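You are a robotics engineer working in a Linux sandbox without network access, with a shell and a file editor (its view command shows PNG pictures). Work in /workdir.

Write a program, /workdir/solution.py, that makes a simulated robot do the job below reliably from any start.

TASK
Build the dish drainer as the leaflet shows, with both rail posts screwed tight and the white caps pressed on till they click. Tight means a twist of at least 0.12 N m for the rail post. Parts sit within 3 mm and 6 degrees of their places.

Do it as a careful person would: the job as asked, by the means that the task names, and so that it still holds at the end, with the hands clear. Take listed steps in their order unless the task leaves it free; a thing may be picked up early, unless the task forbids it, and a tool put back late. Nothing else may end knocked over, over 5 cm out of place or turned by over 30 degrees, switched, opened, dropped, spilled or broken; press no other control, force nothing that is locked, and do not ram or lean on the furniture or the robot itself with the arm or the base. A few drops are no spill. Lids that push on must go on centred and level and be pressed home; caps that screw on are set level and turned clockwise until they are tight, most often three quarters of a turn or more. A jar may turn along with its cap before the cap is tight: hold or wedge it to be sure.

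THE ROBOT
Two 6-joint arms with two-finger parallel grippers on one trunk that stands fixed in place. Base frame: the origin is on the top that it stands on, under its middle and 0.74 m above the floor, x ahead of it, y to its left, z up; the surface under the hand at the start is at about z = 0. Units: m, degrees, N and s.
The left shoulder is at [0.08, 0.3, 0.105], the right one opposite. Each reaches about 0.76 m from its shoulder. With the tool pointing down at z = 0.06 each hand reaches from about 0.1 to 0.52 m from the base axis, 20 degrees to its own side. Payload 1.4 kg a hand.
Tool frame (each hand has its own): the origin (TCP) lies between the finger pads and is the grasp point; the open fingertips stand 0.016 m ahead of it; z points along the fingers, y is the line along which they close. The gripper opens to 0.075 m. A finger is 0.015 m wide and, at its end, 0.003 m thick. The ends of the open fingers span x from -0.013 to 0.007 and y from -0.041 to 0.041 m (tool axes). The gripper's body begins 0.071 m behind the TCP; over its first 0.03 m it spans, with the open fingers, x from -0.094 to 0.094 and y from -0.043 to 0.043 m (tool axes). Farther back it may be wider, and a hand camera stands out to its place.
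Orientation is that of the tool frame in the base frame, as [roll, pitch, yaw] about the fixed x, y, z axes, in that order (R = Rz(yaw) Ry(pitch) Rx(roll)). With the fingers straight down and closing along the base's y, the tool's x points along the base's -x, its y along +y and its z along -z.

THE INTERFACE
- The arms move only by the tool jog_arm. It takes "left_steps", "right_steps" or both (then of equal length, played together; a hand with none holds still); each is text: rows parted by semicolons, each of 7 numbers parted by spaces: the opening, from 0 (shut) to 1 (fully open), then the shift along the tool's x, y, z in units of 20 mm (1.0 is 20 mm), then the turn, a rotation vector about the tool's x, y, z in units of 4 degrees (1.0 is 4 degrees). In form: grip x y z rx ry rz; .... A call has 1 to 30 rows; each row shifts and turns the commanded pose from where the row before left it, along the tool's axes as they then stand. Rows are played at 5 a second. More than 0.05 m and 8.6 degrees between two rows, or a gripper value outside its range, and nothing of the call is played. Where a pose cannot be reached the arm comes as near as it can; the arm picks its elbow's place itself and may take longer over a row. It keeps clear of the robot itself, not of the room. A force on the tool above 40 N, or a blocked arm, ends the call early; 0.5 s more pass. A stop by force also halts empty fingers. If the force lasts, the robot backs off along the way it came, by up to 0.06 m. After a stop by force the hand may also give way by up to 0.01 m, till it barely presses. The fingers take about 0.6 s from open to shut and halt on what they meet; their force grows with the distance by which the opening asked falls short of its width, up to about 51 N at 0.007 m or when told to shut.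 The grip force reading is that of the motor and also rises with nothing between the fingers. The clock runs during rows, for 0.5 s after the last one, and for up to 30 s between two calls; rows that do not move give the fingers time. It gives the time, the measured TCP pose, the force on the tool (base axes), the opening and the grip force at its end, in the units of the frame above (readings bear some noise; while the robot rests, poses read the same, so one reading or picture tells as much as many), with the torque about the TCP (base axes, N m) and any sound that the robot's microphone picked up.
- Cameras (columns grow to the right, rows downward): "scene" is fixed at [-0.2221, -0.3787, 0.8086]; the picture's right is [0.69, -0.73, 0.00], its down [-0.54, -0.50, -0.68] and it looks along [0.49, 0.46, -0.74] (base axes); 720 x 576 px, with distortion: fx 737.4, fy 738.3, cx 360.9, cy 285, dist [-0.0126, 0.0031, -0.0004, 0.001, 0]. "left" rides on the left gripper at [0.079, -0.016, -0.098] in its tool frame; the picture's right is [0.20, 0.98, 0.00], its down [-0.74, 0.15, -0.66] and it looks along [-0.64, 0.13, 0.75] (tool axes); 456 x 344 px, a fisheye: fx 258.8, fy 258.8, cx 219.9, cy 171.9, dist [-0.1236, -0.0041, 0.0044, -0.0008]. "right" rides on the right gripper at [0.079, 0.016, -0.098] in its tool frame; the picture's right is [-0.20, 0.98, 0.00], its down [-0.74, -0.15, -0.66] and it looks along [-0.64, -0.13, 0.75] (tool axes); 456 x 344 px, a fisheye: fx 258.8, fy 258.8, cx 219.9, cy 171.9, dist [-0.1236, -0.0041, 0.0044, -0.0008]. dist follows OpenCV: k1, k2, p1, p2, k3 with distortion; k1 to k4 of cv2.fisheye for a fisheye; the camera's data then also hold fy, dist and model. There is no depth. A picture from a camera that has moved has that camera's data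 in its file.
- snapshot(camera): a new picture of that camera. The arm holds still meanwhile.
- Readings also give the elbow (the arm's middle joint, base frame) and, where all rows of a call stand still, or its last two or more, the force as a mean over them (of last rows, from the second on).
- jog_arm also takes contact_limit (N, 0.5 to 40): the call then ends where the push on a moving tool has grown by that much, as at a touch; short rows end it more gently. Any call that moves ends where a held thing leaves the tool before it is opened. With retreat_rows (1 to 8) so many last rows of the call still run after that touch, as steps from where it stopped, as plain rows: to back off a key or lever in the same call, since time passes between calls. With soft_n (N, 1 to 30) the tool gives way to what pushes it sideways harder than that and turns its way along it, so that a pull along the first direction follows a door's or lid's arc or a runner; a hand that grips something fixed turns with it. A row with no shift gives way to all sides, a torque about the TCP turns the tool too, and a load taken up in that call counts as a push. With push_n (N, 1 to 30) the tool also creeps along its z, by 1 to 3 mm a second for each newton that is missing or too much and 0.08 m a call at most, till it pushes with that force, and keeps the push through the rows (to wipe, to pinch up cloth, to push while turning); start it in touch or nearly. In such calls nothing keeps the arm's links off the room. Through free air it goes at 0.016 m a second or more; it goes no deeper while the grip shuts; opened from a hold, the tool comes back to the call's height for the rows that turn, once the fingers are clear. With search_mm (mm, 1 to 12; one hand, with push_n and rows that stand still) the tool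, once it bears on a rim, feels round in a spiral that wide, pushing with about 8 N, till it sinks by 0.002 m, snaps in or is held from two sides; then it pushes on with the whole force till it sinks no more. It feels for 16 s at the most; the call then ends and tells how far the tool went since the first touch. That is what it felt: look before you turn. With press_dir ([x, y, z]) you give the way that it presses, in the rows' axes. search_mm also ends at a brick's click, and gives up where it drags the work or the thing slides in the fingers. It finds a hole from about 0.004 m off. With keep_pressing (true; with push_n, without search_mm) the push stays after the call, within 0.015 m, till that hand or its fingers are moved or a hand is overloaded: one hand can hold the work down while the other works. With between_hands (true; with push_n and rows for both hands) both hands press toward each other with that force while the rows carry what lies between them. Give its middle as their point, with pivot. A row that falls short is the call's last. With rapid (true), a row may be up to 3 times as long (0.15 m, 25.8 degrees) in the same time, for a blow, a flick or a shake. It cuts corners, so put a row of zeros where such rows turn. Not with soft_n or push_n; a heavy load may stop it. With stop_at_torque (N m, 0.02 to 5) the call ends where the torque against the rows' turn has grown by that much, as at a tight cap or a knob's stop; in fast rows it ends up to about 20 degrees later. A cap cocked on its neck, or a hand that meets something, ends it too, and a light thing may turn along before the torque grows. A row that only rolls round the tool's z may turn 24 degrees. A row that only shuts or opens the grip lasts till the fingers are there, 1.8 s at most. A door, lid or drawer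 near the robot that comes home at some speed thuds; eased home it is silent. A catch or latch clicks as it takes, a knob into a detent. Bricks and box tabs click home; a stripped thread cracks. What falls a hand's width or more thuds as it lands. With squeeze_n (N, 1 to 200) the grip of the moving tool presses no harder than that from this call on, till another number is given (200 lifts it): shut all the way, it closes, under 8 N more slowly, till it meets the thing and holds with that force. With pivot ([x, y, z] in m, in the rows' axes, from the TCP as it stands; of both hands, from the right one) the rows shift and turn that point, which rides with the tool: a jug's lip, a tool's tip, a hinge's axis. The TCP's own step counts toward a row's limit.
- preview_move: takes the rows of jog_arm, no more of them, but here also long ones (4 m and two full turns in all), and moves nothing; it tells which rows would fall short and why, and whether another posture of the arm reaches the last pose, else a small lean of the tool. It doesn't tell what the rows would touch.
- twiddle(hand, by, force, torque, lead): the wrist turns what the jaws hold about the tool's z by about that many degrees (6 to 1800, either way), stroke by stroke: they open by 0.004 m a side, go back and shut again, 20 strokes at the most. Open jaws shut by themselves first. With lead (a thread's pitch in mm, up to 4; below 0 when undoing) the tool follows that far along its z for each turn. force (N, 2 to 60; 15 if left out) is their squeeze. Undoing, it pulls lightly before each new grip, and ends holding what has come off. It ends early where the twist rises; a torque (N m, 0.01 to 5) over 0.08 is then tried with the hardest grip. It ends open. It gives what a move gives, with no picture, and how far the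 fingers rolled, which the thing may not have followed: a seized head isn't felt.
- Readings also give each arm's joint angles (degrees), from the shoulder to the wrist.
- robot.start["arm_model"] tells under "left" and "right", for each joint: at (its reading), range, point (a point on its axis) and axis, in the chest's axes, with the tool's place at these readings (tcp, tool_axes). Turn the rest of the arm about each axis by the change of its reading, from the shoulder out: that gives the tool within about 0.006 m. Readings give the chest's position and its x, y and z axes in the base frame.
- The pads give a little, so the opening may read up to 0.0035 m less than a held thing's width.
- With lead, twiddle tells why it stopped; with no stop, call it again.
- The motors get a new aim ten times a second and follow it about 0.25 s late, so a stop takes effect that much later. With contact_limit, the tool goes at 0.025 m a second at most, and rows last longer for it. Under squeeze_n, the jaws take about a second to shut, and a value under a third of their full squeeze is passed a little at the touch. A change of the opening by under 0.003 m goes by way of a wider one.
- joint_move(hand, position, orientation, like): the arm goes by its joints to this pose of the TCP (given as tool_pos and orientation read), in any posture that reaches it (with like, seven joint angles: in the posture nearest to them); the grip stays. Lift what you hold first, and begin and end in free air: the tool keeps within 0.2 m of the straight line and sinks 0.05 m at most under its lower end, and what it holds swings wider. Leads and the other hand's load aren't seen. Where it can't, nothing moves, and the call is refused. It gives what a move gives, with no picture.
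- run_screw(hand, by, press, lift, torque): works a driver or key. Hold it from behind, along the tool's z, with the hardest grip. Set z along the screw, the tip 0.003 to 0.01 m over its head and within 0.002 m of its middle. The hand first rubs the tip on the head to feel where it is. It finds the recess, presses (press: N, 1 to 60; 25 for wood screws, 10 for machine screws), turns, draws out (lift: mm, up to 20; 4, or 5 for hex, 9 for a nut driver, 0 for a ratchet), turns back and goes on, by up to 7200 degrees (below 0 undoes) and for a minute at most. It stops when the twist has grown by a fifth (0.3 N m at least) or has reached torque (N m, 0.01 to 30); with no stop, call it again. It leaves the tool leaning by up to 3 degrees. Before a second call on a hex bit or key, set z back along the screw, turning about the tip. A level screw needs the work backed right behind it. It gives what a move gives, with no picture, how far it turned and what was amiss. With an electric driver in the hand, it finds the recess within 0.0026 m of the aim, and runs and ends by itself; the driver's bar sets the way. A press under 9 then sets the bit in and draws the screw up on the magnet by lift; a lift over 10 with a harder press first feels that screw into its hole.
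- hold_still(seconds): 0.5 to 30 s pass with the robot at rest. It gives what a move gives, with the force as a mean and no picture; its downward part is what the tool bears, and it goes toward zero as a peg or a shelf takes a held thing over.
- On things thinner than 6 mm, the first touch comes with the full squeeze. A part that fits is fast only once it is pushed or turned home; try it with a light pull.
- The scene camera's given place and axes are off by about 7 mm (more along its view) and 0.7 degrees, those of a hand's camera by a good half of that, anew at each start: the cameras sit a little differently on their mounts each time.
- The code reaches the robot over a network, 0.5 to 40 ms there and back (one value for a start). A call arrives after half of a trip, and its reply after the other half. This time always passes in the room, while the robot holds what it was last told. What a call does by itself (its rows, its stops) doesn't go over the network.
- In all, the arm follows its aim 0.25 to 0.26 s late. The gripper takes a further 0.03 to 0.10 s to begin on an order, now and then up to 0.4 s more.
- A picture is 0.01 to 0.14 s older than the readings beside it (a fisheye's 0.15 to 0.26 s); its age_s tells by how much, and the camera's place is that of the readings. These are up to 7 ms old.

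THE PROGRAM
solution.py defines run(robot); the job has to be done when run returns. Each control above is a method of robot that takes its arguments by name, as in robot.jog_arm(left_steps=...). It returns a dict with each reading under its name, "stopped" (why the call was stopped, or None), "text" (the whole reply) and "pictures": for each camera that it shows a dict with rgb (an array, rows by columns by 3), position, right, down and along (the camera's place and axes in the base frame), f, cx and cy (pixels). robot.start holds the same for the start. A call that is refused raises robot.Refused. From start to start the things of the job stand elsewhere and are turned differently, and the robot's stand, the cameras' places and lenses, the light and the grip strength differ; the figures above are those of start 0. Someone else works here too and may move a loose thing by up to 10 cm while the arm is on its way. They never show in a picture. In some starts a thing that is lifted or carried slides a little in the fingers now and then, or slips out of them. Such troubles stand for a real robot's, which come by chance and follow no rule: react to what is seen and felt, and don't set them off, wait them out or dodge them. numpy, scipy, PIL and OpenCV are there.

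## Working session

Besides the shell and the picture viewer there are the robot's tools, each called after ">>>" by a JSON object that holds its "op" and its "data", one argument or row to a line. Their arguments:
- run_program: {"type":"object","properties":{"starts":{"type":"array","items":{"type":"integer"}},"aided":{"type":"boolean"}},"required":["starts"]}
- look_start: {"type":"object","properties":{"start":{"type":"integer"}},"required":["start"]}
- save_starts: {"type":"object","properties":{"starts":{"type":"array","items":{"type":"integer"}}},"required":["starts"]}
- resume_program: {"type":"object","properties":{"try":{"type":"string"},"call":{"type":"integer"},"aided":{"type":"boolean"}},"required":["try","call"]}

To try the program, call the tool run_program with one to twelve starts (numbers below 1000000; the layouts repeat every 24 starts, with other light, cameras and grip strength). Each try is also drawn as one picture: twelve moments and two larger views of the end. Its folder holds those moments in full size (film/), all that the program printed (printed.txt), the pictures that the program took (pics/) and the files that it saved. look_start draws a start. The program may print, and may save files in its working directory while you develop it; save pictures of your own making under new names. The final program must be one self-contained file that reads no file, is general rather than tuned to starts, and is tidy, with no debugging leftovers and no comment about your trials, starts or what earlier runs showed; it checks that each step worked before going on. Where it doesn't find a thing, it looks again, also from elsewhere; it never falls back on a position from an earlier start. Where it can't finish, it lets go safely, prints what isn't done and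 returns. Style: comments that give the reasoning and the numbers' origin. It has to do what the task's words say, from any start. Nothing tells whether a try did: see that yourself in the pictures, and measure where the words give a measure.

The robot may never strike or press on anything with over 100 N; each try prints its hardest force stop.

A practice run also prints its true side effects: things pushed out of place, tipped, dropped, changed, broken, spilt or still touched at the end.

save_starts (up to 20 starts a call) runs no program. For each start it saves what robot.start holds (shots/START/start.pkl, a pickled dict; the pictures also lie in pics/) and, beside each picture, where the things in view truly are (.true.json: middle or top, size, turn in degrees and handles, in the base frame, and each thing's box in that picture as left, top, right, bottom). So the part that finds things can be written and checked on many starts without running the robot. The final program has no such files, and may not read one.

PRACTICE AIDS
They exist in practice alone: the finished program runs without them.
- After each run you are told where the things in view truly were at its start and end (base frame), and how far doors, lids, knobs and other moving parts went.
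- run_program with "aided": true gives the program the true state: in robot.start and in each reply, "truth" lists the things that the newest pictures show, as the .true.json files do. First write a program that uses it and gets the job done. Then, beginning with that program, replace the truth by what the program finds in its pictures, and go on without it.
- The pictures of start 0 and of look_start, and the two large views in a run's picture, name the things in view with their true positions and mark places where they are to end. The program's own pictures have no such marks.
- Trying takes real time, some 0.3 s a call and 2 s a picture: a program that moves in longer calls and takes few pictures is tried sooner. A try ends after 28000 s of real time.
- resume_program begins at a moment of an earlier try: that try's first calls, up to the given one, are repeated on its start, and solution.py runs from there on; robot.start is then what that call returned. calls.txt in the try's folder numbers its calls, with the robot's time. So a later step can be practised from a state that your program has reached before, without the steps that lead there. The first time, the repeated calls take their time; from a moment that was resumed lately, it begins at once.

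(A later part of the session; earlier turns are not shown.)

```bash
cd /workdir && cat src/70_find.py src/75_survey.py
```

```text
# ---------------------------------------------------------------- looking

LOOK_OPENING = 30 * MM
# The part of the table that the hands can work on, and the grain of maps of it.
WORK_AREA, CELL = np.array([(-0.15, 0.63), (-0.45, 0.63)]), 2.5 * MM
# How far a thing may be from where it is expected: shifts, then turns, in base axes.
LEVEL = np.array([10 * MM, 10 * MM, 0.3 * MM, 0.2 * DEG, 0.2 * DEG, 5 * DEG])
STANDING = np.array([MM, MM, 0.3 * MM, 0.7 * DEG, 0.7 * DEG, 0.1 * DEG])
SLANTING = np.array([10 * MM, 10 * MM, 6 * MM, 8 * DEG, 8 * DEG, 8 * DEG])


class Eyes:
    """Chooses where to look from, keeps the pictures, and finds things in them."""

    def __init__(self, world, pictures):
        self.world, self.views, self.calibration = world, [], None
        self.stances, self.windows, self.grey = {}, {}, {}
        for arm in world.arms:
            q = world.random.uniform([-110, -45, 35, -10, -55, -105], [110, 60, 150, 82, 55, 105], (40000, 6)) * DEG
            q = q[(arm.frames(q)[-1] @ arm.mount)[:, 2, 2] < -0.45]
            centres, radii = arm.balls(q, LOOK_OPENING)
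            self.stances[arm] = q[(world.distances(centres, world.unseen, 0.1) - radii).min(1) > CLEARANCE + 5 * MM]
            self.windows[arm] = arm.view(pictures[arm.side], LOOK_OPENING)

    def look(self, arm):
        view = arm.look()
        view.limbs = limbs(self.world.other(arm)) + limbs(arm, arm.q)[:2]
        self.views = self.views[-40:] + [view]
        return view

    def prospect(self, arm, q, points):
        """How well (0 to 1) each point shows from these joints. What stands in the way counts for a single stance."""
        camera, window = arm.true_pose(q) @ arm.mount, self.windows[arm]
        local, eye = apply(inverse(camera), points), camera[..., :3, 3]
        # From 0.25 m straight above, a pixel is about a millimetre, which is enough for any part.
        sharpness = 0.25 ** 2 * (eye[..., 2:] - points[:, 2]) / norm(local) ** 3
        quality = np.sqrt(np.clip(sharpness, 0, 1)) * window.shows(window.lens(local))
        if q.ndim == 1:
            things = self.world.things + limbs(self.world.other(arm))
            quality *= self.world.depths(eye, unit(points - eye), things) > norm(local) - 0.025
        return quality

    def tour(self, points, count, known=(), arm=None):
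        """Takes the pictures that add most to the known ones about the points, from stances unlike recent ones."""
        arms = [arm] if arm else [arm for arm in self.world.arms if not arm.held]
        need, chosen, offers = np.ones(len(points)), {arm: [] for arm in arms}, {}
        for view in known:
            need *= 1 - 0.65 * self.prospect(view.arm, view.q, points)
        for arm in arms:
            q = self.stances[arm]
            q = q[self.world.clearance(arm, q) > CLEARANCE + 5 * MM]
            offers[arm] = q, self.prospect(arm, q, points)
        for _ in range(count):
            ranked = []
            for arm, (q, quality) in offers.items():
                earlier = np.array([PARKED] + chosen[arm] + [view.q for view in self.views[-20:] if view.arm is arm])
                novelty = np.minimum(sweep(q[:, None], earlier).min(1) / 0.18, 1)
                for k in np.argsort(-novelty * (quality @ need))[:12]:
                    shown = self.prospect(arm, q[k], points)
                    ranked.append((novelty[k] * shown @ need, arm, q[k], shown))
            _, arm, q, shown = max(ranked, key=lambda offer: offer[0])
            chosen[arm].append(q)
            need *= 1 - 0.65 * shown
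        views = []
        for arm, stances in sorted(chosen.items(), key=lambda each: -sweep(each[0].q, PARKED)):
            while stances:
                self.world.go(arm, stances.pop(sweep(np.array(stances), arm.q).argmin()), LOOK_OPENING)
                views.append(self.look(arm))
        return views

    def calibrate(self, views):
        """Learns the arms' errors and the base's place from those pictures that show its pattern of holes."""
        sightings = [(view, *match_holes(view)) for view in views]
        sightings = sorted([(view, inverse(view.pose) @ T, T, count) for view, T, count in sightings if count >= 7],
                           key=lambda sighting: -sighting[3])

        def agreeing(place):
            return [s for s in sightings if norm(apply(s[2], HOLES) - apply(place, HOLES)).max() < 0.08]

        if not sightings:
            return 0
        sightings = max((agreeing(s[2]) for s in sightings), key=len)
        if self.calibration is None:
            self.calibration = Calibration(self.world.arms, sightings[0][2])
        for view, relative, _, _ in sightings:
            self.calibration.update(view, *fit_board(view, view.pose @ relative)[:2])
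        for view in self.views:
            view.pose = view.arm.true_pose(view.q) @ view.arm.mount
        return len(sightings)

    def balance(self):
        """Takes each camera's colour of the grey table, which fills most of the space near the robot."""
        points = grid(np.arange(0, 0.25, 0.01), np.arange(-0.2, 0.2, 0.01), [0.0])
        for arm in self.world.arms:
            spots = [(view, view.project(points)) for view in self.views if view.arm is arm]
            self.grey[arm] = np.median(np.concatenate([sample(v.smooth, at)[v.shows(at)] for v, at in spots]), 0)

    def likeness(self, view, colour):
        """How much each pixel has a colour, from 0 to 1.

        Logarithms of ratios to the table's grey do not change with the light: red over blue is about 0.5 on
        both woods, 0.13 on paper and 0.05 on the caps; green over red is 0.2 on the holders.
        """
        red, green, blue = cv2.split(np.log((view.smooth + 4) / (self.grey[view.arm] + 4)).astype(np.float32))
        patch = np.ones((5, 5))
        if colour in ("wood", "dark wood"):
            return ramp(red - blue, 0.12, 0.45)
        if colour == "green":
            return ramp(green - red, 0.03, 0.16) * ramp(green - blue, 0.02, 0.08)
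        if colour == "white":
            return ramp(blue, -0.4, 0.8)
        if colour == "steel":
            return ramp(green - cv2.erode(green, patch), 0.1, 0.5) * ramp(green, -0.9, -0.4) * ramp(red - blue, 0.35, 0.2)
        busy = ramp(cv2.morphologyEx(green, cv2.MORPH_GRADIENT, patch), 0.12, 0.25)
        other = np.maximum(busy, ramp(green, -0.8, -1.1)) * ramp(np.abs(red - green), 0.15, 0.08)
        return cv2.morphologyEx(other, cv2.MORPH_CLOSE, np.ones((13, 13)))

    def in_sight(self, view, points, ignore=(), swell=1.5 * MM):
        things = [thing for thing in self.world.things if thing is not self.world.table and thing not in ignore]
        depths = self.world.depths(view.eye, unit(points - view.eye), things + view.limbs, swell)
        return view.shows(view.project(points)) & (depths > norm(points - view.eye))

    def top_view(self, views, colour, z):
        """A map of the work area at height z: how much the pictures agree on the colour there."""
        xs, ys = [np.arange(low, high, 4 * CELL) + 1.5 * CELL for low, high in WORK_AREA]
        points, total, weights = grid(xs, ys, [z]), 0, 0.05

        def fine(values):
            return cv2.resize(values.reshape(len(xs), len(ys), -1).astype(np.float32), None, fx=4, fy=4)

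        for view in views:
            rays, pixels = points - view.eye, view.project(points)
            weight = np.clip(0.25 ** 2 * -rays[:, 2] / norm(rays) ** 3, 0, 1) * view.shows(pixels)
            weight[weight > 0] *= self.in_sight(view, points[weight > 0], swell=4 * MM)
            total = total + fine(weight) * cv2.remap(self.likeness(view, colour), fine(pixels), None, cv2.INTER_LINEAR)
            weights = weights + fine(weight)
        return total / weights

    def guesses(self, kind, rest, views, count):
        """The likeliest poses of a thing that rests so: its cross-section is slid and turned over the top view."""
        middle = apply(rest, kind.middle)[2]
        picture = self.top_view(views, kind.colour, middle + 0.97 * kind.half[2] * abs(rest[2, 2]) * kind.round)
        cells = int(norm(kind.half) / CELL) + 5
        section = grid(*[np.arange(-cells, cells + 1) * CELL] * 2, [middle])
        yaws = np.arange(0, 1 if kind.round and abs(rest[2, 2]) > 0.9 else 180, 4) * DEG
        scores = []
        for yaw in yaws:
            distance = kind.solids[0].distance(apply(inverse(spin(2, yaw) @ rest), section)).reshape(2 * cells + 1, -1)
            if kind is CUP:
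                distance = np.abs(distance + MM) - 3 * MM
            inside, band = distance < 0, (distance > 2 * MM) & (distance < 10 * MM)
            kernel = inside / inside.sum() - band / band.sum()
            scores.append(cv2.filter2D(picture, -1, kernel, borderType=cv2.BORDER_REPLICATE))
        best, turns, found = np.max(scores, 0), np.argmax(scores, 0), []
        for _ in range(count):
            i, j = np.unravel_index(best.argmax(), best.shape)
            found.append((best[i, j], flat_pose(*(WORK_AREA[:, 0] + np.array([i, j]) * CELL), yaws[turns[i, j]]) @ rest))
            cv2.circle(best, (int(j), int(i)), int(max(kind.half.max(), 0.018) / CELL), -1.0, -1)
        return found

    def fit(self, thing, views, search, spread=LEVEL, plain=False, frame=None, ahead=0.0):
        """The thing's pose by its outline in these pictures, and the share of the outline in sight that edges confirm.

        It is searched so far along x and y round its expected place, or round a point ahead of that along x.
        A frame gives other axes, and another pivot, for the search and the spread. With plain, edges of any colour count.
        Out of sight, the share is not a number.
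        """
        T, kind, jobs = thing.pose, thing.kind, []
        for view in views:
            # Colour is no help with steel, nor with wood in front of the wooden base.
            backed = np.isfinite(self.world.depths(view.eye, unit(thing.middle - view.eye), self.world.of(BASE)))
            colourless = plain or kind is CUP or (kind is not BASE and "wood" in kind.colour and backed)
            outline = kind.outline(T, view.eye, colourless)
            usable = self.in_sight(view, outline[0], [thing])
            if usable.mean() > 0.2:
                jobs.append((view, [part[usable] for part in outline], None if colourless else self.likeness(view, kind.colour)))
        if not jobs:
            return T, np.nan
        if frame is None:
            frame = pose(T[:3, 3] if abs(T[2, 2]) > 0.8 else thing.middle)
        search = np.broadcast_to(search, 2)
        pitch = max(1.2 * MM, np.sqrt(search.prod()) / 18)
        steps = grid(*[np.linspace(-1, 1, 2 * max(int(far / pitch), 1) + 1) for far in search])
        shifts = steps * search + [ahead, 0]
        scores = sum(contrast(view, outline, shifts @ frame[:3, :2].T, likeness) for view, outline, likeness in jobs)
        start = np.r_[shifts[(scores - 0.15 * np.abs(scores) * norm(shifts / search)).argmax()], np.zeros(4)]

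        def moved(x):
            return frame @ nudge(x) @ inverse(frame)

        # Each picture's own pose is good to a millimetre or two, which limits its say among several. A single
        # picture is the hand's own, and then the thing is wanted where that hand will find it.
        doubt = np.array([1.2 * MM] * 3 + [0.4 * DEG] * 3)
        loose = norm(np.c_[spread, doubt, start / 3])
        weights, total, confirmed = np.diag(np.hypot(spread, start / 3) ** -2), 0, 0
        for view, outline, likeness in jobs:
            x, information, hits = fit_edges(view, lambda y: placed(moved(y), outline), loose, likeness, start=start)
            weight = np.linalg.solve(np.eye(6) + information * doubt ** 2, information) * (hits.sum() / (len(hits) + 3)) ** 2
            weights, total, confirmed = weights + weight, total + weight @ x, confirmed + hits.sum()
        if len(jobs) > 1:
            x = np.linalg.solve(weights, total)
        return moved(x) @ T, confirmed / (3 + sum(len(job[1][0]) for job in jobs))


# ---------------------------------------------------------------- taking stock

# The share of a thing's outline that has to show for it to count as still there, and as newly found.
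STILL_THERE, FOUND = 0.45, 0.65
STOCK = {LONG_HOLDER: 1, SHORT_HOLDER: 1, RAIL: 1, CUP: 1, CAP: 3, POST: 2, GLASS_PEG: 3, PLATE_PEG: 10}


class Survey:
    """Finds the things of the job and keeps track of them."""

    def __init__(self, world, eyes):
        self.world, self.eyes, self.base = world, eyes, None
        self.cells = grid(*[np.arange(low + 0.06, high, 0.04) for low, high in WORK_AREA], [0.0])
        self.cells[::2, 2] = CUP.high
        self.doubted, self.vouched = [], []

    def first_look(self):
        world, eyes = self.world, self.eyes
        for arm in world.arms:
            arm.move(np.linspace(arm.q, PARKED, 11)[1:])
        if not any(eyes.calibrate(eyes.tour(self.cells, count)) for count in (10, 6)):
            raise Setback("the base is nowhere to be seen")
        self.base = self.base or world.add(Thing(BASE, eyes.calibration.board))
        for arm in world.arms:
            if not any(eyes.calibrate(eyes.tour(apply(self.base.pose, HOLES), 4, arm=arm)) > 1 for _ in range(2)):
                raise Setback(f"the {arm.side} camera does not make out the base")
        self.base.put(eyes.calibration.board)
        eyes.balance()
        views = eyes.views
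        if not world.of(LEAFLET):
            self.find_leaflet(views)
        if not self.take_stock(views):
            views = eyes.tour(self.cells, 12)
            self.take_stock(views)
        self.find_clutter(views)
        # A wall runs along the table's left side, beyond the left arm's plate and beyond all that is on the table.
        edge = max(thing.skin[:, 1].max() for thing in world.things if thing.kind.colour)
        world.unseen = [wall(max(0.44, edge + 0.02))]
        return True

    def find_leaflet(self, views):
        """The leaflet stands somewhere close behind the base, as a tent."""
        x, y = self.base.pose[:2, 3]
        leaflet = self.world.add(Thing(LEAFLET, shift(x + 0.14, y) @ spin(1, LEAFLET_LEAN)))
        for search in (0.1, 0.01):
            place, support = self.eyes.fit(leaflet, views, search)
            leaflet.put(place)
        trace('leaflet', place[:3, 3], yaw_of(place) / DEG, support)
        self.world.add(obstacle(place @ shift(z=LEAFLET.high) @ spin(1, -2 * LEAFLET_LEAN), -297, -8, 2, 410))

    def find_clutter(self, views):
        """Whatever else stands on the table becomes an obstacle: blobs that no picture sees the bare table through."""
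        solid = self.eyes.top_view(views, "anything", 0.05) > 0.7
        depth = distance_transform_edt(np.pad(solid, 1))[1:-1, 1:-1] * CELL
        known = [thing for thing in self.world.things if thing is not self.world.table]
        while depth.max() > 12 * MM:
            i, j = np.unravel_index(depth.argmax(), depth.shape)
            place, radius = shift(*(WORK_AREA[:, 0] + np.array([i, j]) * CELL)), min(depth[i, j], 0.04)
            cv2.circle(depth, (int(j), int(i)), int(1.7 * radius / CELL), 0.0, -1)
            if self.world.distances(place[:3, 3] + np.outer([0.01, 0.1], EZ), known, 0.05).min() > 0.04:
                self.world.add(obstacle(place, 0, 100, 2 * radius / MM + 6))

    def take_stock(self, views):
        """Enters what the pictures show of the job's things; tells whether all of them are known then."""
        world = self.world
        for kind, count in STOCK.items():
            while len(world.of(kind)) < count:
                thing = self.find(kind, views, fallen=kind in (POST, GLASS_PEG, PLATE_PEG))
                if not thing:
                    break
                world.add(thing)
                if kind in SLOTS:
                    self.fill(thing, views)
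        return all(len(world.of(kind)) >= count for kind, count in STOCK.items())

    def fill(self, holder, views):
        """Enters the parts that show in a holder, trying it both ways round."""
        world, trials = self.world, []
        for place in holder.pose @ spin(2, np.array([0, np.pi])):
            holder.put(place)
            parts = [Thing(site.kind, site.pose, holder) for site in sites(holder)]
            world.things += parts
            holder.put(self.eyes.fit(holder, views, 4 * MM)[0])
            trials.append((np.nan_to_num([self.eyes.fit(part, views, 2 * MM)[1] for part in parts]), parts, holder.pose))
            del world.things[-len(parts):]
            trace('  holder', holder.pose[:2, 3] * 1000, yaw_of(holder.pose) / DEG, trials[-1][0])
        supports, parts, place = max(trials, key=lambda trial: trial[0].sum())
        holder.put(place)
        world.things += [part for part, support in zip(parts, supports) if support > 0.3]

    def find(self, kind, views, fallen):
        """A thing of this kind that the pictures show and the world does not yet hold, or None.

        A fallen part may have dropped into a hole, or lie any way up: on the table, on the base, or across its edge.
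        """
        world, eyes = self.world, self.eyes
        # The pegs in a holder hide much of its outline.
        best, levels = (0.3 if kind in SLOTS else FOUND, None), [(0, LEVEL), (BOARD[2], LEVEL), (BOARD[2] / 2, SLANTING)]
        for site in [site for stand in world.of(BASE, *SLOTS) for site in sites(stand) if fallen and site.kind is kind]:
            if not any(site.has(part) for part in world.of(kind)):
                support = eyes.fit(site, views, 2 * MM)[1]
                if support > best[0]:
                    trace('  in hole', kind.name, support, site.middle * 1000)
                    best = support, Thing(kind, site.pose, site.parent)
        for (z, spread), rest in product(levels, kind.rests()) if fallen else [(levels[0], pose())]:
            for score, guess in eyes.guesses(kind, shift(z=z) @ rest, views, 1 if kind in SLOTS else 3 if fallen else 6):
                if score < 0.14:
                    break
                middle = pose(apply(guess, kind.middle))
                for turn in (0, np.pi)[:1 + (abs(rest[2, 2]) < 0.5)]:
                    thing = Thing(kind, middle @ spin(2, turn) @ inverse(middle) @ guess)
                    for search in (8 * MM if kind.round else 20 * MM, 2 * MM):
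                        place, support = eyes.fit(thing, views, search, spread)
                        thing.put(place)
                    support -= 0.05 * (spread is SLANTING)
                    if support > best[0]:
                        trace('  guess', kind.name, score, support, thing.middle * 1000, place[:3, 2])
                        best = support, thing
                if best[1] and best[0] + score > 1.1:
                    break
        return best[1]

    def sight_base(self, view):
        """Takes the base's place anew from a close picture, since work on it pushes it about."""
        world, eyes, base = self.world, self.eyes, self.base
        standing = [thing for thing in world.things if thing.parent is base]
        empty = np.flatnonzero(world.distances(apply(base.pose, HOLES), standing, FAR) > 5 * MM)
        fits = [fit_board(view, base.pose, empty, lambda points: eyes.in_sight(view, points, [base]), reaches)
                for reaches in ((4, 2.5, 1.5), (12, 8, 4, 2.5, 1.5))]
        place, information, hits = max(fits, key=lambda fit: fit[2].sum())
        if hits.sum() < max(10, 0.6 * len(hits)):
            trace('  base unseen', hits.sum(), len(hits))
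            return 0 if len(hits) > 30 else np.nan
        eyes.calibration.update(view, place, information)
        trace('  base', hits.sum(), len(hits), eyes.calibration.surprise, (eyes.calibration.board - base.pose)[:2, 3] * 1000, yaw_of(inverse(base.pose) @ eyes.calibration.board) / DEG)
        base.put(eyes.calibration.board)
        return hits.mean()

    def sight(self, thing, views):
        """Takes a thing's place anew if it is about where it was; gives the share of its outline that shows there."""
        eyes, kind, holder = self.eyes, thing.kind, thing.parent
        if thing is self.base:
            return np.fmax.reduce([self.sight_base(view) for view in views])
        if holder:
            self.sight(holder, views)
        if kind in SLOTS:
            thing.put(flat_pose(*thing.pose[:2, 3], yaw_of(thing.pose)))
        expected = thing.pose
        if not kind.round:
            # The sides of a long thing look the same when it has been pushed along them.
            place, support = eyes.fit(thing, views, (kind.half[0], 10 * MM), frame=expected)
        elif holder:
            # The holes are wider than the pegs, which may stand upright in them or lean by about 8 degrees.
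            fits, upright = [eyes.fit(thing, views, 4 * MM, STANDING)], flat_pose(*expected[:2, 3], yaw_of(expected), expected[2, 3])
            for lean in np.r_[[np.zeros(3)], circle(4 * DEG, 6), circle(8 * DEG, 12)] if fits[0][1] < 0.85 else []:
                thing.put(upright @ nudge(np.r_[0, 0, 0, lean]), holder)
                fits.append(eyes.fit(thing, views, 2 * MM, STANDING))
            place, support = max(fits, key=lambda fit: np.nan_to_num(fit[1]) + 0.12 * (fit is fits[0]))
        else:
            place, support = eyes.fit(thing, views, 10 * MM)
        trace('  sight', kind.name, support, apply(place, kind.middle) * 1000, (place - expected)[:2, 3] * 1000, place[:2, 2] / DEG)
        thing.put(place if support > STILL_THERE else expected, holder)
        return support

    def review(self):
        """Checks from above that the loose things are still where they were, as someone else works here too."""
        loose = [thing for thing in self.world.things if thing.kind.colour and not thing.parent and thing.kind is not LEAFLET]
        views = self.eyes.tour(np.array([thing.middle for thing in loose]), 3)
        self.doubted += [thing for thing in loose if self.sight(thing, views) < STILL_THERE]
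        self.resolve()
        return True

    def doubt(self, thing):
        """Breaks off a step because a close picture does not show a thing, unless others have just shown it there."""
        if thing not in self.vouched:
            self.doubted.append(thing)
            raise Setback(f"the {thing.kind.name} does not show where it was")

    def resolve(self):
        while self.doubted:
            self.locate(self.doubted[-1])
            self.doubted.pop()

    def tours(self, near):
        """Ever more pictures of the table, first close round a point and then of all of it."""
        views = []
        for radius, count in ((0.17, 4), (0.3, 5), (2, 10)):
            away = norm((self.cells - near)[:, :2])
            views = views + self.eyes.tour(self.cells[away < away.min() + radius], count, views)
            yield views

    def locate(self, thing):
        """Looks for a thing that may have been moved, or for a lost one, which is not in the world."""
        world, kind = self.world, thing.kind
        known, riders = thing in world.things, [each for each in world.things if each.parent is thing]
        trace('locate', kind.name, thing.middle * 1000)
        for count, views in enumerate(self.tours(thing.middle)):
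            if thing.parent and self.sight(thing.parent, views) < STILL_THERE:
                return self.locate(thing.parent)
            if known and self.sight(thing, views) > (STILL_THERE + FOUND) / 2:
                return self.vouched.append(thing)
            with world.without(thing, *riders):
                found = self.find(kind, views, fallen=kind in GRIPS and (count > 0 or not known))
            if found:
                place = found.pose
                if not kind.round and place[:3, 0] @ thing.pose[:3, 0] < 0:
                    place = place @ spin(2, np.pi)
                if thing is self.base:
                    self.eyes.calibration.replace(place)
                thing.put(place, found.parent)
                return None if known else world.things.append(thing)
        print(f"No {kind.name} is to be seen.")
        if known and kind in GRIPS:
            world.things.remove(thing)
```

```bash
cd /workdir && cat src/80_plan.py src/90_job.py; cat dev/hs.py
```

```text
# ---------------------------------------------------------------- choosing grasps

PAD = np.array([-1, 0, 8]) * MM                                 # the middle of the pads' ends, in tool axes
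FINGERTIPS = np.array([(7, 0, 16), (-5, 0, 16), (-56, 0, -43)]) * MM
PLAY = 19 * MM          # how much wider than a part the jaws open; the cup leaves no more
NARROW_PLAY = 10 * MM   # the same where there is no room for that
HOVER = 14 * MM         # how high the fingers, or a part's lower end, wait while the camera looks
# Where a part may be gripped (x and z in mm).
GRIPS = {POST: [(0, z) for z in (97, 82, 67, 52)], CUP: [(0, 86), (0, 74)], CAP: [(0, 10)],
         PLATE_PEG: [(0, z) for z in (80, 66, 52)], GLASS_PEG: [(0, z) for z in (119, 102, 85, 68)],
         RAIL: [(x, 10) for x in range(-100, 101, 25)]}
# The lean with which a part is offered to its hole, and the axis of that lean.
LEANS = {POST: (1, 12 * DEG), PLATE_PEG: (1, 12 * DEG), GLASS_PEG: (1, 12 * DEG), CAP: (1, 12 * DEG),
         CUP: (1, 6 * DEG), RAIL: (0, 10 * DEG)}
STROKE_STEP = 7.5 * DEG
GOOD, RELAY_COST = 5.0, 1.0     # a cost that needs no bettering, and the cost of setting a part down on the way


def grasps(kind):
    """Tool poses in the part's frame, and their costs.

    A hand that points down presses best. The pads let a part turn at about 0.25 N m, so a short lever is safest.
    """
    rank, pitch = grid(np.arange(len(GRIPS[kind])), np.arange(-86, 95 + 45 * (kind is CAP), 8) * DEG).T
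    x, z = np.array(GRIPS[kind])[rank.astype(int)].T * MM
    lever = np.abs(x) + z - z.min()
    return tool_pose(np.stack([x, 0 * x, z], -1), 0, pitch) @ pose(-PAD), 25 * lever + 2 * (pitch - 15 * DEG) ** 2


def twins(kind, place):
    """All the poses in which a part looks the same."""
    turns = spin(2, np.arange(0, 360, 12 if kind.round else 180) * DEG)
    if kind in (PLATE_PEG, GLASS_PEG) and place[2, 2] < 0.8:
        turns = np.r_[turns, shift(z=kind.high) @ spin(1, np.pi) @ turns]
    return place @ turns


def clear_above(part, tools):
    """How far these tool poses have to rise for the fingers to hover over a part, and not to put a low one in the shade."""
    return max(part.skin[:, 2].max() + HOVER, 55 * MM * (part.kind is CAP)) - apply(tools, FINGERTIPS)[..., 2].min(-1)


def leaning(kind, share):
    """A lean about the middle of the part's lower end."""
    axis, angle = LEANS[kind]
    return shift(z=kind.low) @ spin(axis, share * angle) @ shift(z=-kind.low)


def drag_of(kind, leant):
    """The level direction in which a leaning part is dragged: toward its lean, or against it if it has the hole."""
    return unit(leant[..., :3, 2] * [1, 1, 0]) * (-1 if kind in (CAP, RAIL) else 1)


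# One pick and place: the part's pose to grasp it by, the tool's pose in that frame, and the jaws' opening.
Carry = namedtuple("Carry", "part arm place hold opening site")


class Planner:
    """Finds an arm and a grasp that suit both where a part is and where it goes."""

    def __init__(self, world):
        self.world, self.shunned = world, []

    def shun(self, arm, q):
        """Makes a stance that has failed, and those like it, dearer."""
        self.shunned.append((arm, q))

    def strain(self, arm, tools, opening, ignore=(), margin=MM):
        """A cost for each tool pose that grows as room and joint travel run out; infinite where they have."""
        q = arm.joints_for(tools)
        # A nearly straight elbow needs many degrees for each further millimetre of reach.
        room = np.minimum(arm.room(q), 0.4 * (q[:, 2] - arm.limits[2, 0] - 8 * DEG))
        cost = np.full(len(tools), np.inf)
        able = room > 2.5 * DEG
        if able.any():
            gaps = self.world.gaps(arm, q[able], opening, ignore)
            gaps[:, :-2 * len(FINGER_BALLS)] -= 6 * MM     # only the fingers' place is known to a millimetre or two
            least = gaps.min(1)
            cost[able] = (np.where(least > margin, 10 * np.exp(-least / (3 * MM)), np.inf) + 0.03 * np.exp(-gaps / 0.01).sum(1)
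                          + 4 * np.exp(-room[able] / (4 * DEG)) + 0.8 * q[able, 4] ** 2 + 0.1 * q[able, 5] ** 2
                          + sum(3 * np.exp(-(sweep(q[able], bad) / 0.04) ** 2) for who, bad in self.shunned if who is arm))
        return cost

    def stances(self, arm, part, site, holds, play=PLAY):
        """For each grasp the best way to take the part (site is the part) or to set it down at a site.

        Gives the costs, the part's poses, and the sides (1 or -1) toward which it has room to lean.
        """
        kind, places = part.kind, twins(part.kind, site.pose)
        # In a tight spot a finger may brush a neighbour aside, and the hand may come at a slant;
        # the jaws then roll a low part square to themselves.
        margin, slant = (-3 * MM, 0.45) if play < PLAY else (MM, 0.2)
        if play < PLAY and kind in (RAIL, CAP):
            rolls = pose(kind.middle) @ spin(0, np.array([0, -16, 16]) * DEG) @ pose(-kind.middle)
            places = (places[:, None] @ rolls).reshape(-1, 4, 4)
        hold, turn = grid(np.arange(len(holds)), np.arange(len(places))).T
        tools, width = places[turn] @ holds[hold], kind.width
        low = np.maximum(site.skin[:, 2].min() + 8 * MM - apply(tools, FINGERTIPS)[..., 2].min(1), 0)
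        cost = np.where((np.abs(tools[:, 2, 1]) < slant) & (tools[:, 2, 2] < 0) & (low < 16 * MM)
                        & (arm.room(arm.solve(tools)) > -5 * DEG), 0, np.inf)
        ignore, side = [] if site is part else [part], np.ones(len(tools))

        def strain(poses, opening, ignore):
            costs, live = cost.copy(), np.isfinite(cost)
            if live.any():
                costs[live] = np.maximum(cost[live], self.strain(arm, poses[live], opening, ignore, margin))
            return costs

        top = clear_above(site, tools)
        for rise in (top, low, (low + top) / 2):
            cost = strain(shift(z=rise) @ tools, width + play, ignore)
        cost = strain(shift(z=low) @ tools, width, [part])
        if site is not part and site.final and kind is POST:
            cost = strain(shift(z=5 * MM) @ places[turn] @ spin(2, -FIRST_TURN) @ holds[hold], width + play, ignore)
        if site is not part and site.depth:
            others, both = [t for t in self.world.around(arm, ignore) if t.kind is not BASE and t is not site.parent], []
            for way in (1, -1):
                leant = shift(z=site.depth + HOVER / 2) @ places @ leaning(kind, way)
                free = self.world.distances(apply(leant, kind.skin()), others, FAR).min(1) > 3 * MM
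                # A part follows the soft wrist well when it is drawn toward it, and badly when it is pushed ahead of it.
                wrist = unit((leant[turn] @ holds[hold] @ inverse(arm.reach) - leant[turn])[:, :3, 3])
                pushed = 5 * np.maximum(-(wrist * drag_of(kind, leant[turn])).sum(1), 0)
                both.append(np.where(free[turn], strain(leant[turn] @ holds[hold], width, ignore) + pushed, np.inf))
            cost, side = np.min(both, 0), 1 - 2 * np.argmin(both, 0)
        # The camera should see the part from just above the place, and its lower end when it is in the hand.
        spot = apply(site.pose, kind.middle)
        rays = (shift(z=top) @ tools @ arm.mount)[:, :3, 3] - spot
        cost = cost + 1.5 * (self.world.depths(spot, unit(rays), self.world.around(arm, [part]), 4 * MM) < norm(rays))
        cost = cost + 15 * tools[:, 2, 1] ** 2
        if site is not part and site.depth:
            ends = unit(apply(inverse(holds @ arm.mount), kind.low * EZ))
            cost = cost + 4 * ramp(np.arccos(ends[hold, 2]), 28 * DEG, 40 * DEG)
            # The aim for a push swings the camera back by up to 4 cm, which the robot refuses near the arm's column.
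            camera = (tools @ arm.mount)[:, :3, 3] - arm.foot
            cost = cost + 6 * ramp(norm(camera[:, :2]), 0.16, 0.125) * (camera[:, 2] < 0.18)
        best = cost.reshape(len(holds), -1).argmin(1) + np.arange(len(holds)) * len(places)
        return cost[best], places[turn[best]], side[best]

    def swing(self, post):
        """The arm and the tool poses, in the post's frame, of the longest clockwise stroke that has room."""
        holds, best = grasps(POST)[0], (0, None, None)
        holds = holds[:len(holds) // len(GRIPS[POST])]
        turns = spin(2, -np.arange(0, 2 * np.pi, STROKE_STEP))
        for arm in self.world.arms:
            for hold in holds:
                tools = post.pose @ turns @ hold
                strain = np.max([self.strain(arm, shift(z=rise) @ tools, POST.width + PLAY, [post])
                                 for rise in (0, clear_above(post, tools))], 0)
                for first in np.flatnonzero(strain < 4):
                    stroke = np.roll(np.arange(len(turns)), -first)[:25]
                    stroke = stroke[np.cumprod(strain[stroke] < 4) > 0]
                    # The more the hand points down, the more it turns by its wrist alone, and the less it shoves.
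                    worth = len(stroke) * (1 - 0.5 * abs(hold[0, 2])) - strain[stroke].mean()
                    if worth > best[0] and len(stroke) > 4:
                        best = worth, arm, turns[stroke] @ hold
        if not best[1]:
            raise Setback("there is no room to turn the post")
        return best[1:]

    def relays(self, part):
        """Places where a part can be left to be taken anew: free holes that it stands in, or free spots of the table."""
        world, kind = self.world, part.kind
        places = [Site(kind, base.pose @ pose(HOLES[k]), base, -POST.low)
                  for base in world.of(BASE) for k in (*FRONT_ROW, *BACK_ROW) if kind is POST]
        places.sort(key=lambda site: norm(site.middle[:2]))
        places += [site for holder in world.of(*SLOTS) for site in sites(holder) if site.kind is kind]
        spots = world.random.uniform([0.12, -0.22, -np.pi], [0.32, 0.28, np.pi], (300, 3))
        rest = kind.rests()[int(kind in (CUP, CAP) and part.pose[2, 2] < -0.5)]
        places += [Site(kind, flat_pose(*spot) @ rest) for spot in spots]

        def free(site):
            others = [thing for thing in world.things if thing not in (part, world.table, site.parent)]
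            return world.distances(site.skin, others, FAR).min() > 15 * MM and norm(site.middle - part.middle) > 0.01

        return islice(filter(free, places), 60)

    def choose(self, parts, goal):
        """The cheapest carry that brings one of the parts to the goal, or to a place from which it can get there."""
        kind, arms, offers, starts = goal.kind, self.world.arms, [], {}
        holds, liking = grasps(kind)
        held = parts[0].parent in arms
        if held:
            holds, liking = np.r_[[inverse(parts[0].local)], holds], np.r_[0, liking]
        ends = {arm: liking + self.stances(arm, parts[0], goal, holds)[0] for arm in arms}

        def offer(start, site, onward):
            (part, arm, play), (costs, places) = start, starts[start]
            k = (costs + onward).argmin()
            offers.append(((costs + onward)[k], Carry(part, arm, places[k], holds[k], kind.width + play, site)))

        def best():
            return min(offers, key=lambda each: each[0])

        for play, part in product((PLAY, NARROW_PLAY), parts):
            for arm in arms:
                if held:
                    costs, places = np.where((np.arange(len(holds)) == 0) & (arm.held is part), 0, np.inf), [None] * len(holds)
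                else:
                    costs, places, _ = self.stances(arm, part, part, holds, play)
                starts[part, arm, play] = costs + 1.5 * (play < PLAY), places
                offer((part, arm, play), goal, ends[arm])
            if best()[0] < GOOD:
                break
        part = min(starts, key=lambda start: (starts[start][0] + liking).min())[0]
        able = [start for start in starts if start[0] is part and np.isfinite(starts[start][0]).any()]
        if best()[0] > GOOD and able:
            for count, site in enumerate(self.relays(part)):
                there = {arm: self.stances(arm, part, site, holds)[0] for arm in arms}
                rest = RELAY_COST * (1 if site.depth else 3) + min((there[arm] + ends[arm]).min() for arm in arms)
                for start in able:
                    offer(start, site, liking + there[start[1]] + rest)
                if best()[0] < GOOD + RELAY_COST + 0.5 * count:
                    break
        self.cost = best()[0]  # trace
        if np.isinf(best()[0]):
            trace('no plan', [round(float(s[0].min()), 1) for s in starts.values()], [round(float(e.min()), 1) for e in ends.values()])
            raise Setback(f"no grasp brings the {kind.name} to its place")
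        return best()[1]

    def plan(self, parts, goal):
        """The cheapest carry whose grasp the robot itself allows."""
        for _ in range(30):
            carry = self.choose(parts, goal)
            if carry.arm.held:
                return carry
            self.world.park(self.world.other(carry.arm))
            q = carry.arm.joints_for(carry.place @ carry.hold)
            if carry.arm.allows(q, carry.opening + 6 * MM):
                return carry
            trace('  refused', carry.arm.side, q / DEG)
            self.shun(carry.arm, q)
        raise Setback(f"the {goal.kind.name} lies too close to the robot")


# ---------------------------------------------------------------- the job

TRIES = 12      # for each step; a regrasp, or a part that is found elsewhere, also takes one


class Job:
    def __init__(self, robot):
        self.robot, self.world = robot, World(robot)
        for arm in self.world.arms:
            arm.find_mount(robot.start["pictures"][arm.side])
        self.eyes = Eyes(self.world, robot.start["pictures"])
        self.survey, self.planner = Survey(self.world, self.eyes), Planner(self.world)
        self.fitter = Fitter(self.world, self.eyes, self.survey, self.planner)

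    def persist(self, step, *arguments):
        """Repeats a step till it tells that it is done; after a setback, it goes on from how things are then."""
        self.planner.shunned, self.survey.vouched = [], []
        for _ in range(TRIES):
            try:
                self.regroup()
                if step(*arguments):
                    return True
            except (Setback, self.robot.Refused, np.linalg.LinAlgError) as setback:
                trace('SETBACK')
                print(f"Setback: {setback}.")
                for arm in self.world.arms:
                    self.planner.shun(arm, arm.q)
        return False

    def regroup(self):
        """Frees the hands of what they are not meant to hold, and looks for what has slipped out or is in doubt."""
        for arm in self.world.arms:
            part = arm.held
            if part and not arm.grips(part.kind):
                print(f"The {part.kind.name} has slipped out of the {arm.side} hand.")
                arm.held = None
                part.put(part.pose)
                self.world.things.remove(part)
                self.survey.doubted.append(part)
            if not arm.held and not arm.opening:
                arm.grip(arm.width + PLAY)
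        self.survey.resolve()

    def advance(self, goal):
        """Carries a part to the goal, or nearer to it; tells whether it is fitted."""
        world, fitter = self.world, self.fitter
        parts = [part for part in world.of(goal.kind) if not part.fitted]
        if not parts:
            self.survey.locate(Thing(goal.kind, goal.pose))
            return False
        # What is in a hand, or on the base but not fitted, comes first; else the parts near the robot do.
        parts.sort(key=lambda part: norm(part.middle[:2] - [0.15, 0.05]))
        parts = ([part for part in parts if part.parent in world.arms]
                 or [part for part in parts if part.parent is goal.parent or world.distances(part.skin, [goal.parent], FAR).min() < 2 * MM]
                 or parts)
        part, arm = parts[0], None
        if not (goal.kind is POST and part.parent is goal.parent and goal.has(part)):
            carry = self.planner.plan(parts, goal)
            part, arm = carry.part, carry.arm
            trace(goal.kind.name, arm.side, 'pitch', np.arctan2(carry.hold[0, 2], -carry.hold[2, 2]) / DEG, 'cost', self.planner.cost, part.middle * 1000, 'to', carry.site.middle * 1000, 't', arm.reply['clock'])
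            if not arm.held and not fitter.take(carry):
                return False
            fitter.place(arm, carry.site)
            if carry.site is not goal:
                return False
        if goal.kind is POST:
            fitter.screw(part)
        else:
            fitter.confirm(arm, part)
        part.fitted = True
        for arm in world.arms:
            arm.clicked = False
        return True

    def withdraw(self):
        """Puts down what is still in a hand, and takes the hands away."""
        for arm in sorted(self.world.arms, key=lambda arm: -sweep(arm.q, PARKED)):
            if arm.held:
                self.fitter.put_down(arm)
            self.world.park(arm)
        return True

    def build(self):
        """Gives the names of the parts that are not fitted."""
        if not self.survey.base and not self.persist(self.survey.first_look):
            return ["all parts"]
        goals = sites(self.survey.base)
        for count, goal in enumerate(goals):
            if skip(self, goal): continue  # trace
            checkpoint(self)  # trace
            if count and (goal.kind is not goals[count - 1].kind or goal.kind in (POST, CAP)):
                self.persist(self.survey.review)
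            if not self.persist(self.advance, goal):
                return [goal.kind.name for goal in goals[count:]]
        return []


def run(robot):
    job = Job(robot)
    missing = job.build()
    job.persist(job.withdraw)
    print(f"Not fitted: {', '.join(missing)}." if missing else "The dish drainer is built.")
exec(open('/workdir/dev/off.py').read());exec(open('/workdir/dev/mock.py').read())
KINDS={k.name:k for k in (POST,RAIL,CUP,PLATE_PEG,GLASS_PEG,CAP)};D=pickle.load(open('/tmp/held.pkl','rb'));W=World(Mock(0))
DEPTH={POST:.013,RAIL:.02,CUP:.018,PLATE_PEG:.018,GLASS_PEG:.018}
def err(d,local):
    k=KINDS[d['kind']];e=apply(local,k.low*EZ);rim=apply(d['site'],(k.low+DEPTH[k])*EZ)
    land=(apply(d['land'],e)-rim)[2]-k.half[1]*np.sin(LEANS[k][1])*(k is not RAIL)*(.4 if k is POST else 1)
    if 'home' not in d: return np.array([land,np.nan,np.nan])*1000
    g=apply(d['home'],e)-apply(d['site'],k.low*EZ);y=d['home'][:3,1];return np.array([land,g@unit(np.cross(y,EZ)),g@y])*1000
def pitch(d): h=inverse(d['local']);return np.arctan2(h[0,2],-h[2,2])/DEG
def report(name,L):
    E=np.array([err(d,l) for d,l in zip(D,L)]);P=np.array([pitch(d) for d in D]);K=np.array([d['kind'] for d in D]);peg=np.char.find(K,'peg')>=0;print(name)
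    for t,m in (('peg<15',peg&(P<15)),('peg15-38',peg&(P>=15)&(P<38)),('peg>38',peg&(P>=38)),('post',K=='rail post'),('cup',K=='cutlery cup'),('rail',K=='cloth rail')):
        print('  %-9s'%t,m.sum(),'mean',np.nanmean(E[m],0),'sd',np.nanstd(E[m],0),'max',np.nanmax(np.abs(E[m]-np.nanmedian(E[m],0)),0))
    return E
def setup(d):
    arm=W.arms[d['arm']['side']=='right'];arm.__dict__.update(d['arm']);arm.held=Thing(KINDS[d['kind']],arm.pose@d['local'],arm)
    v=arm.view(dict(d['pic'],rgb=cv2.imdecode(d['pic']['rgb'],1)[...,::-1]),arm.width);C=arm.pose@inverse(d['tool'])
    for h in d['holes']: cv2.polylines(v.open,[np.round(v.project(apply(C,h))).astype(np.int32)],True,0,2)
    return arm,v
if __name__=='__main__' and len(sys.argv)>1:
    report('grasp',[d['local'] for d in D]);report('fit',[d['fit'] for d in D])
```

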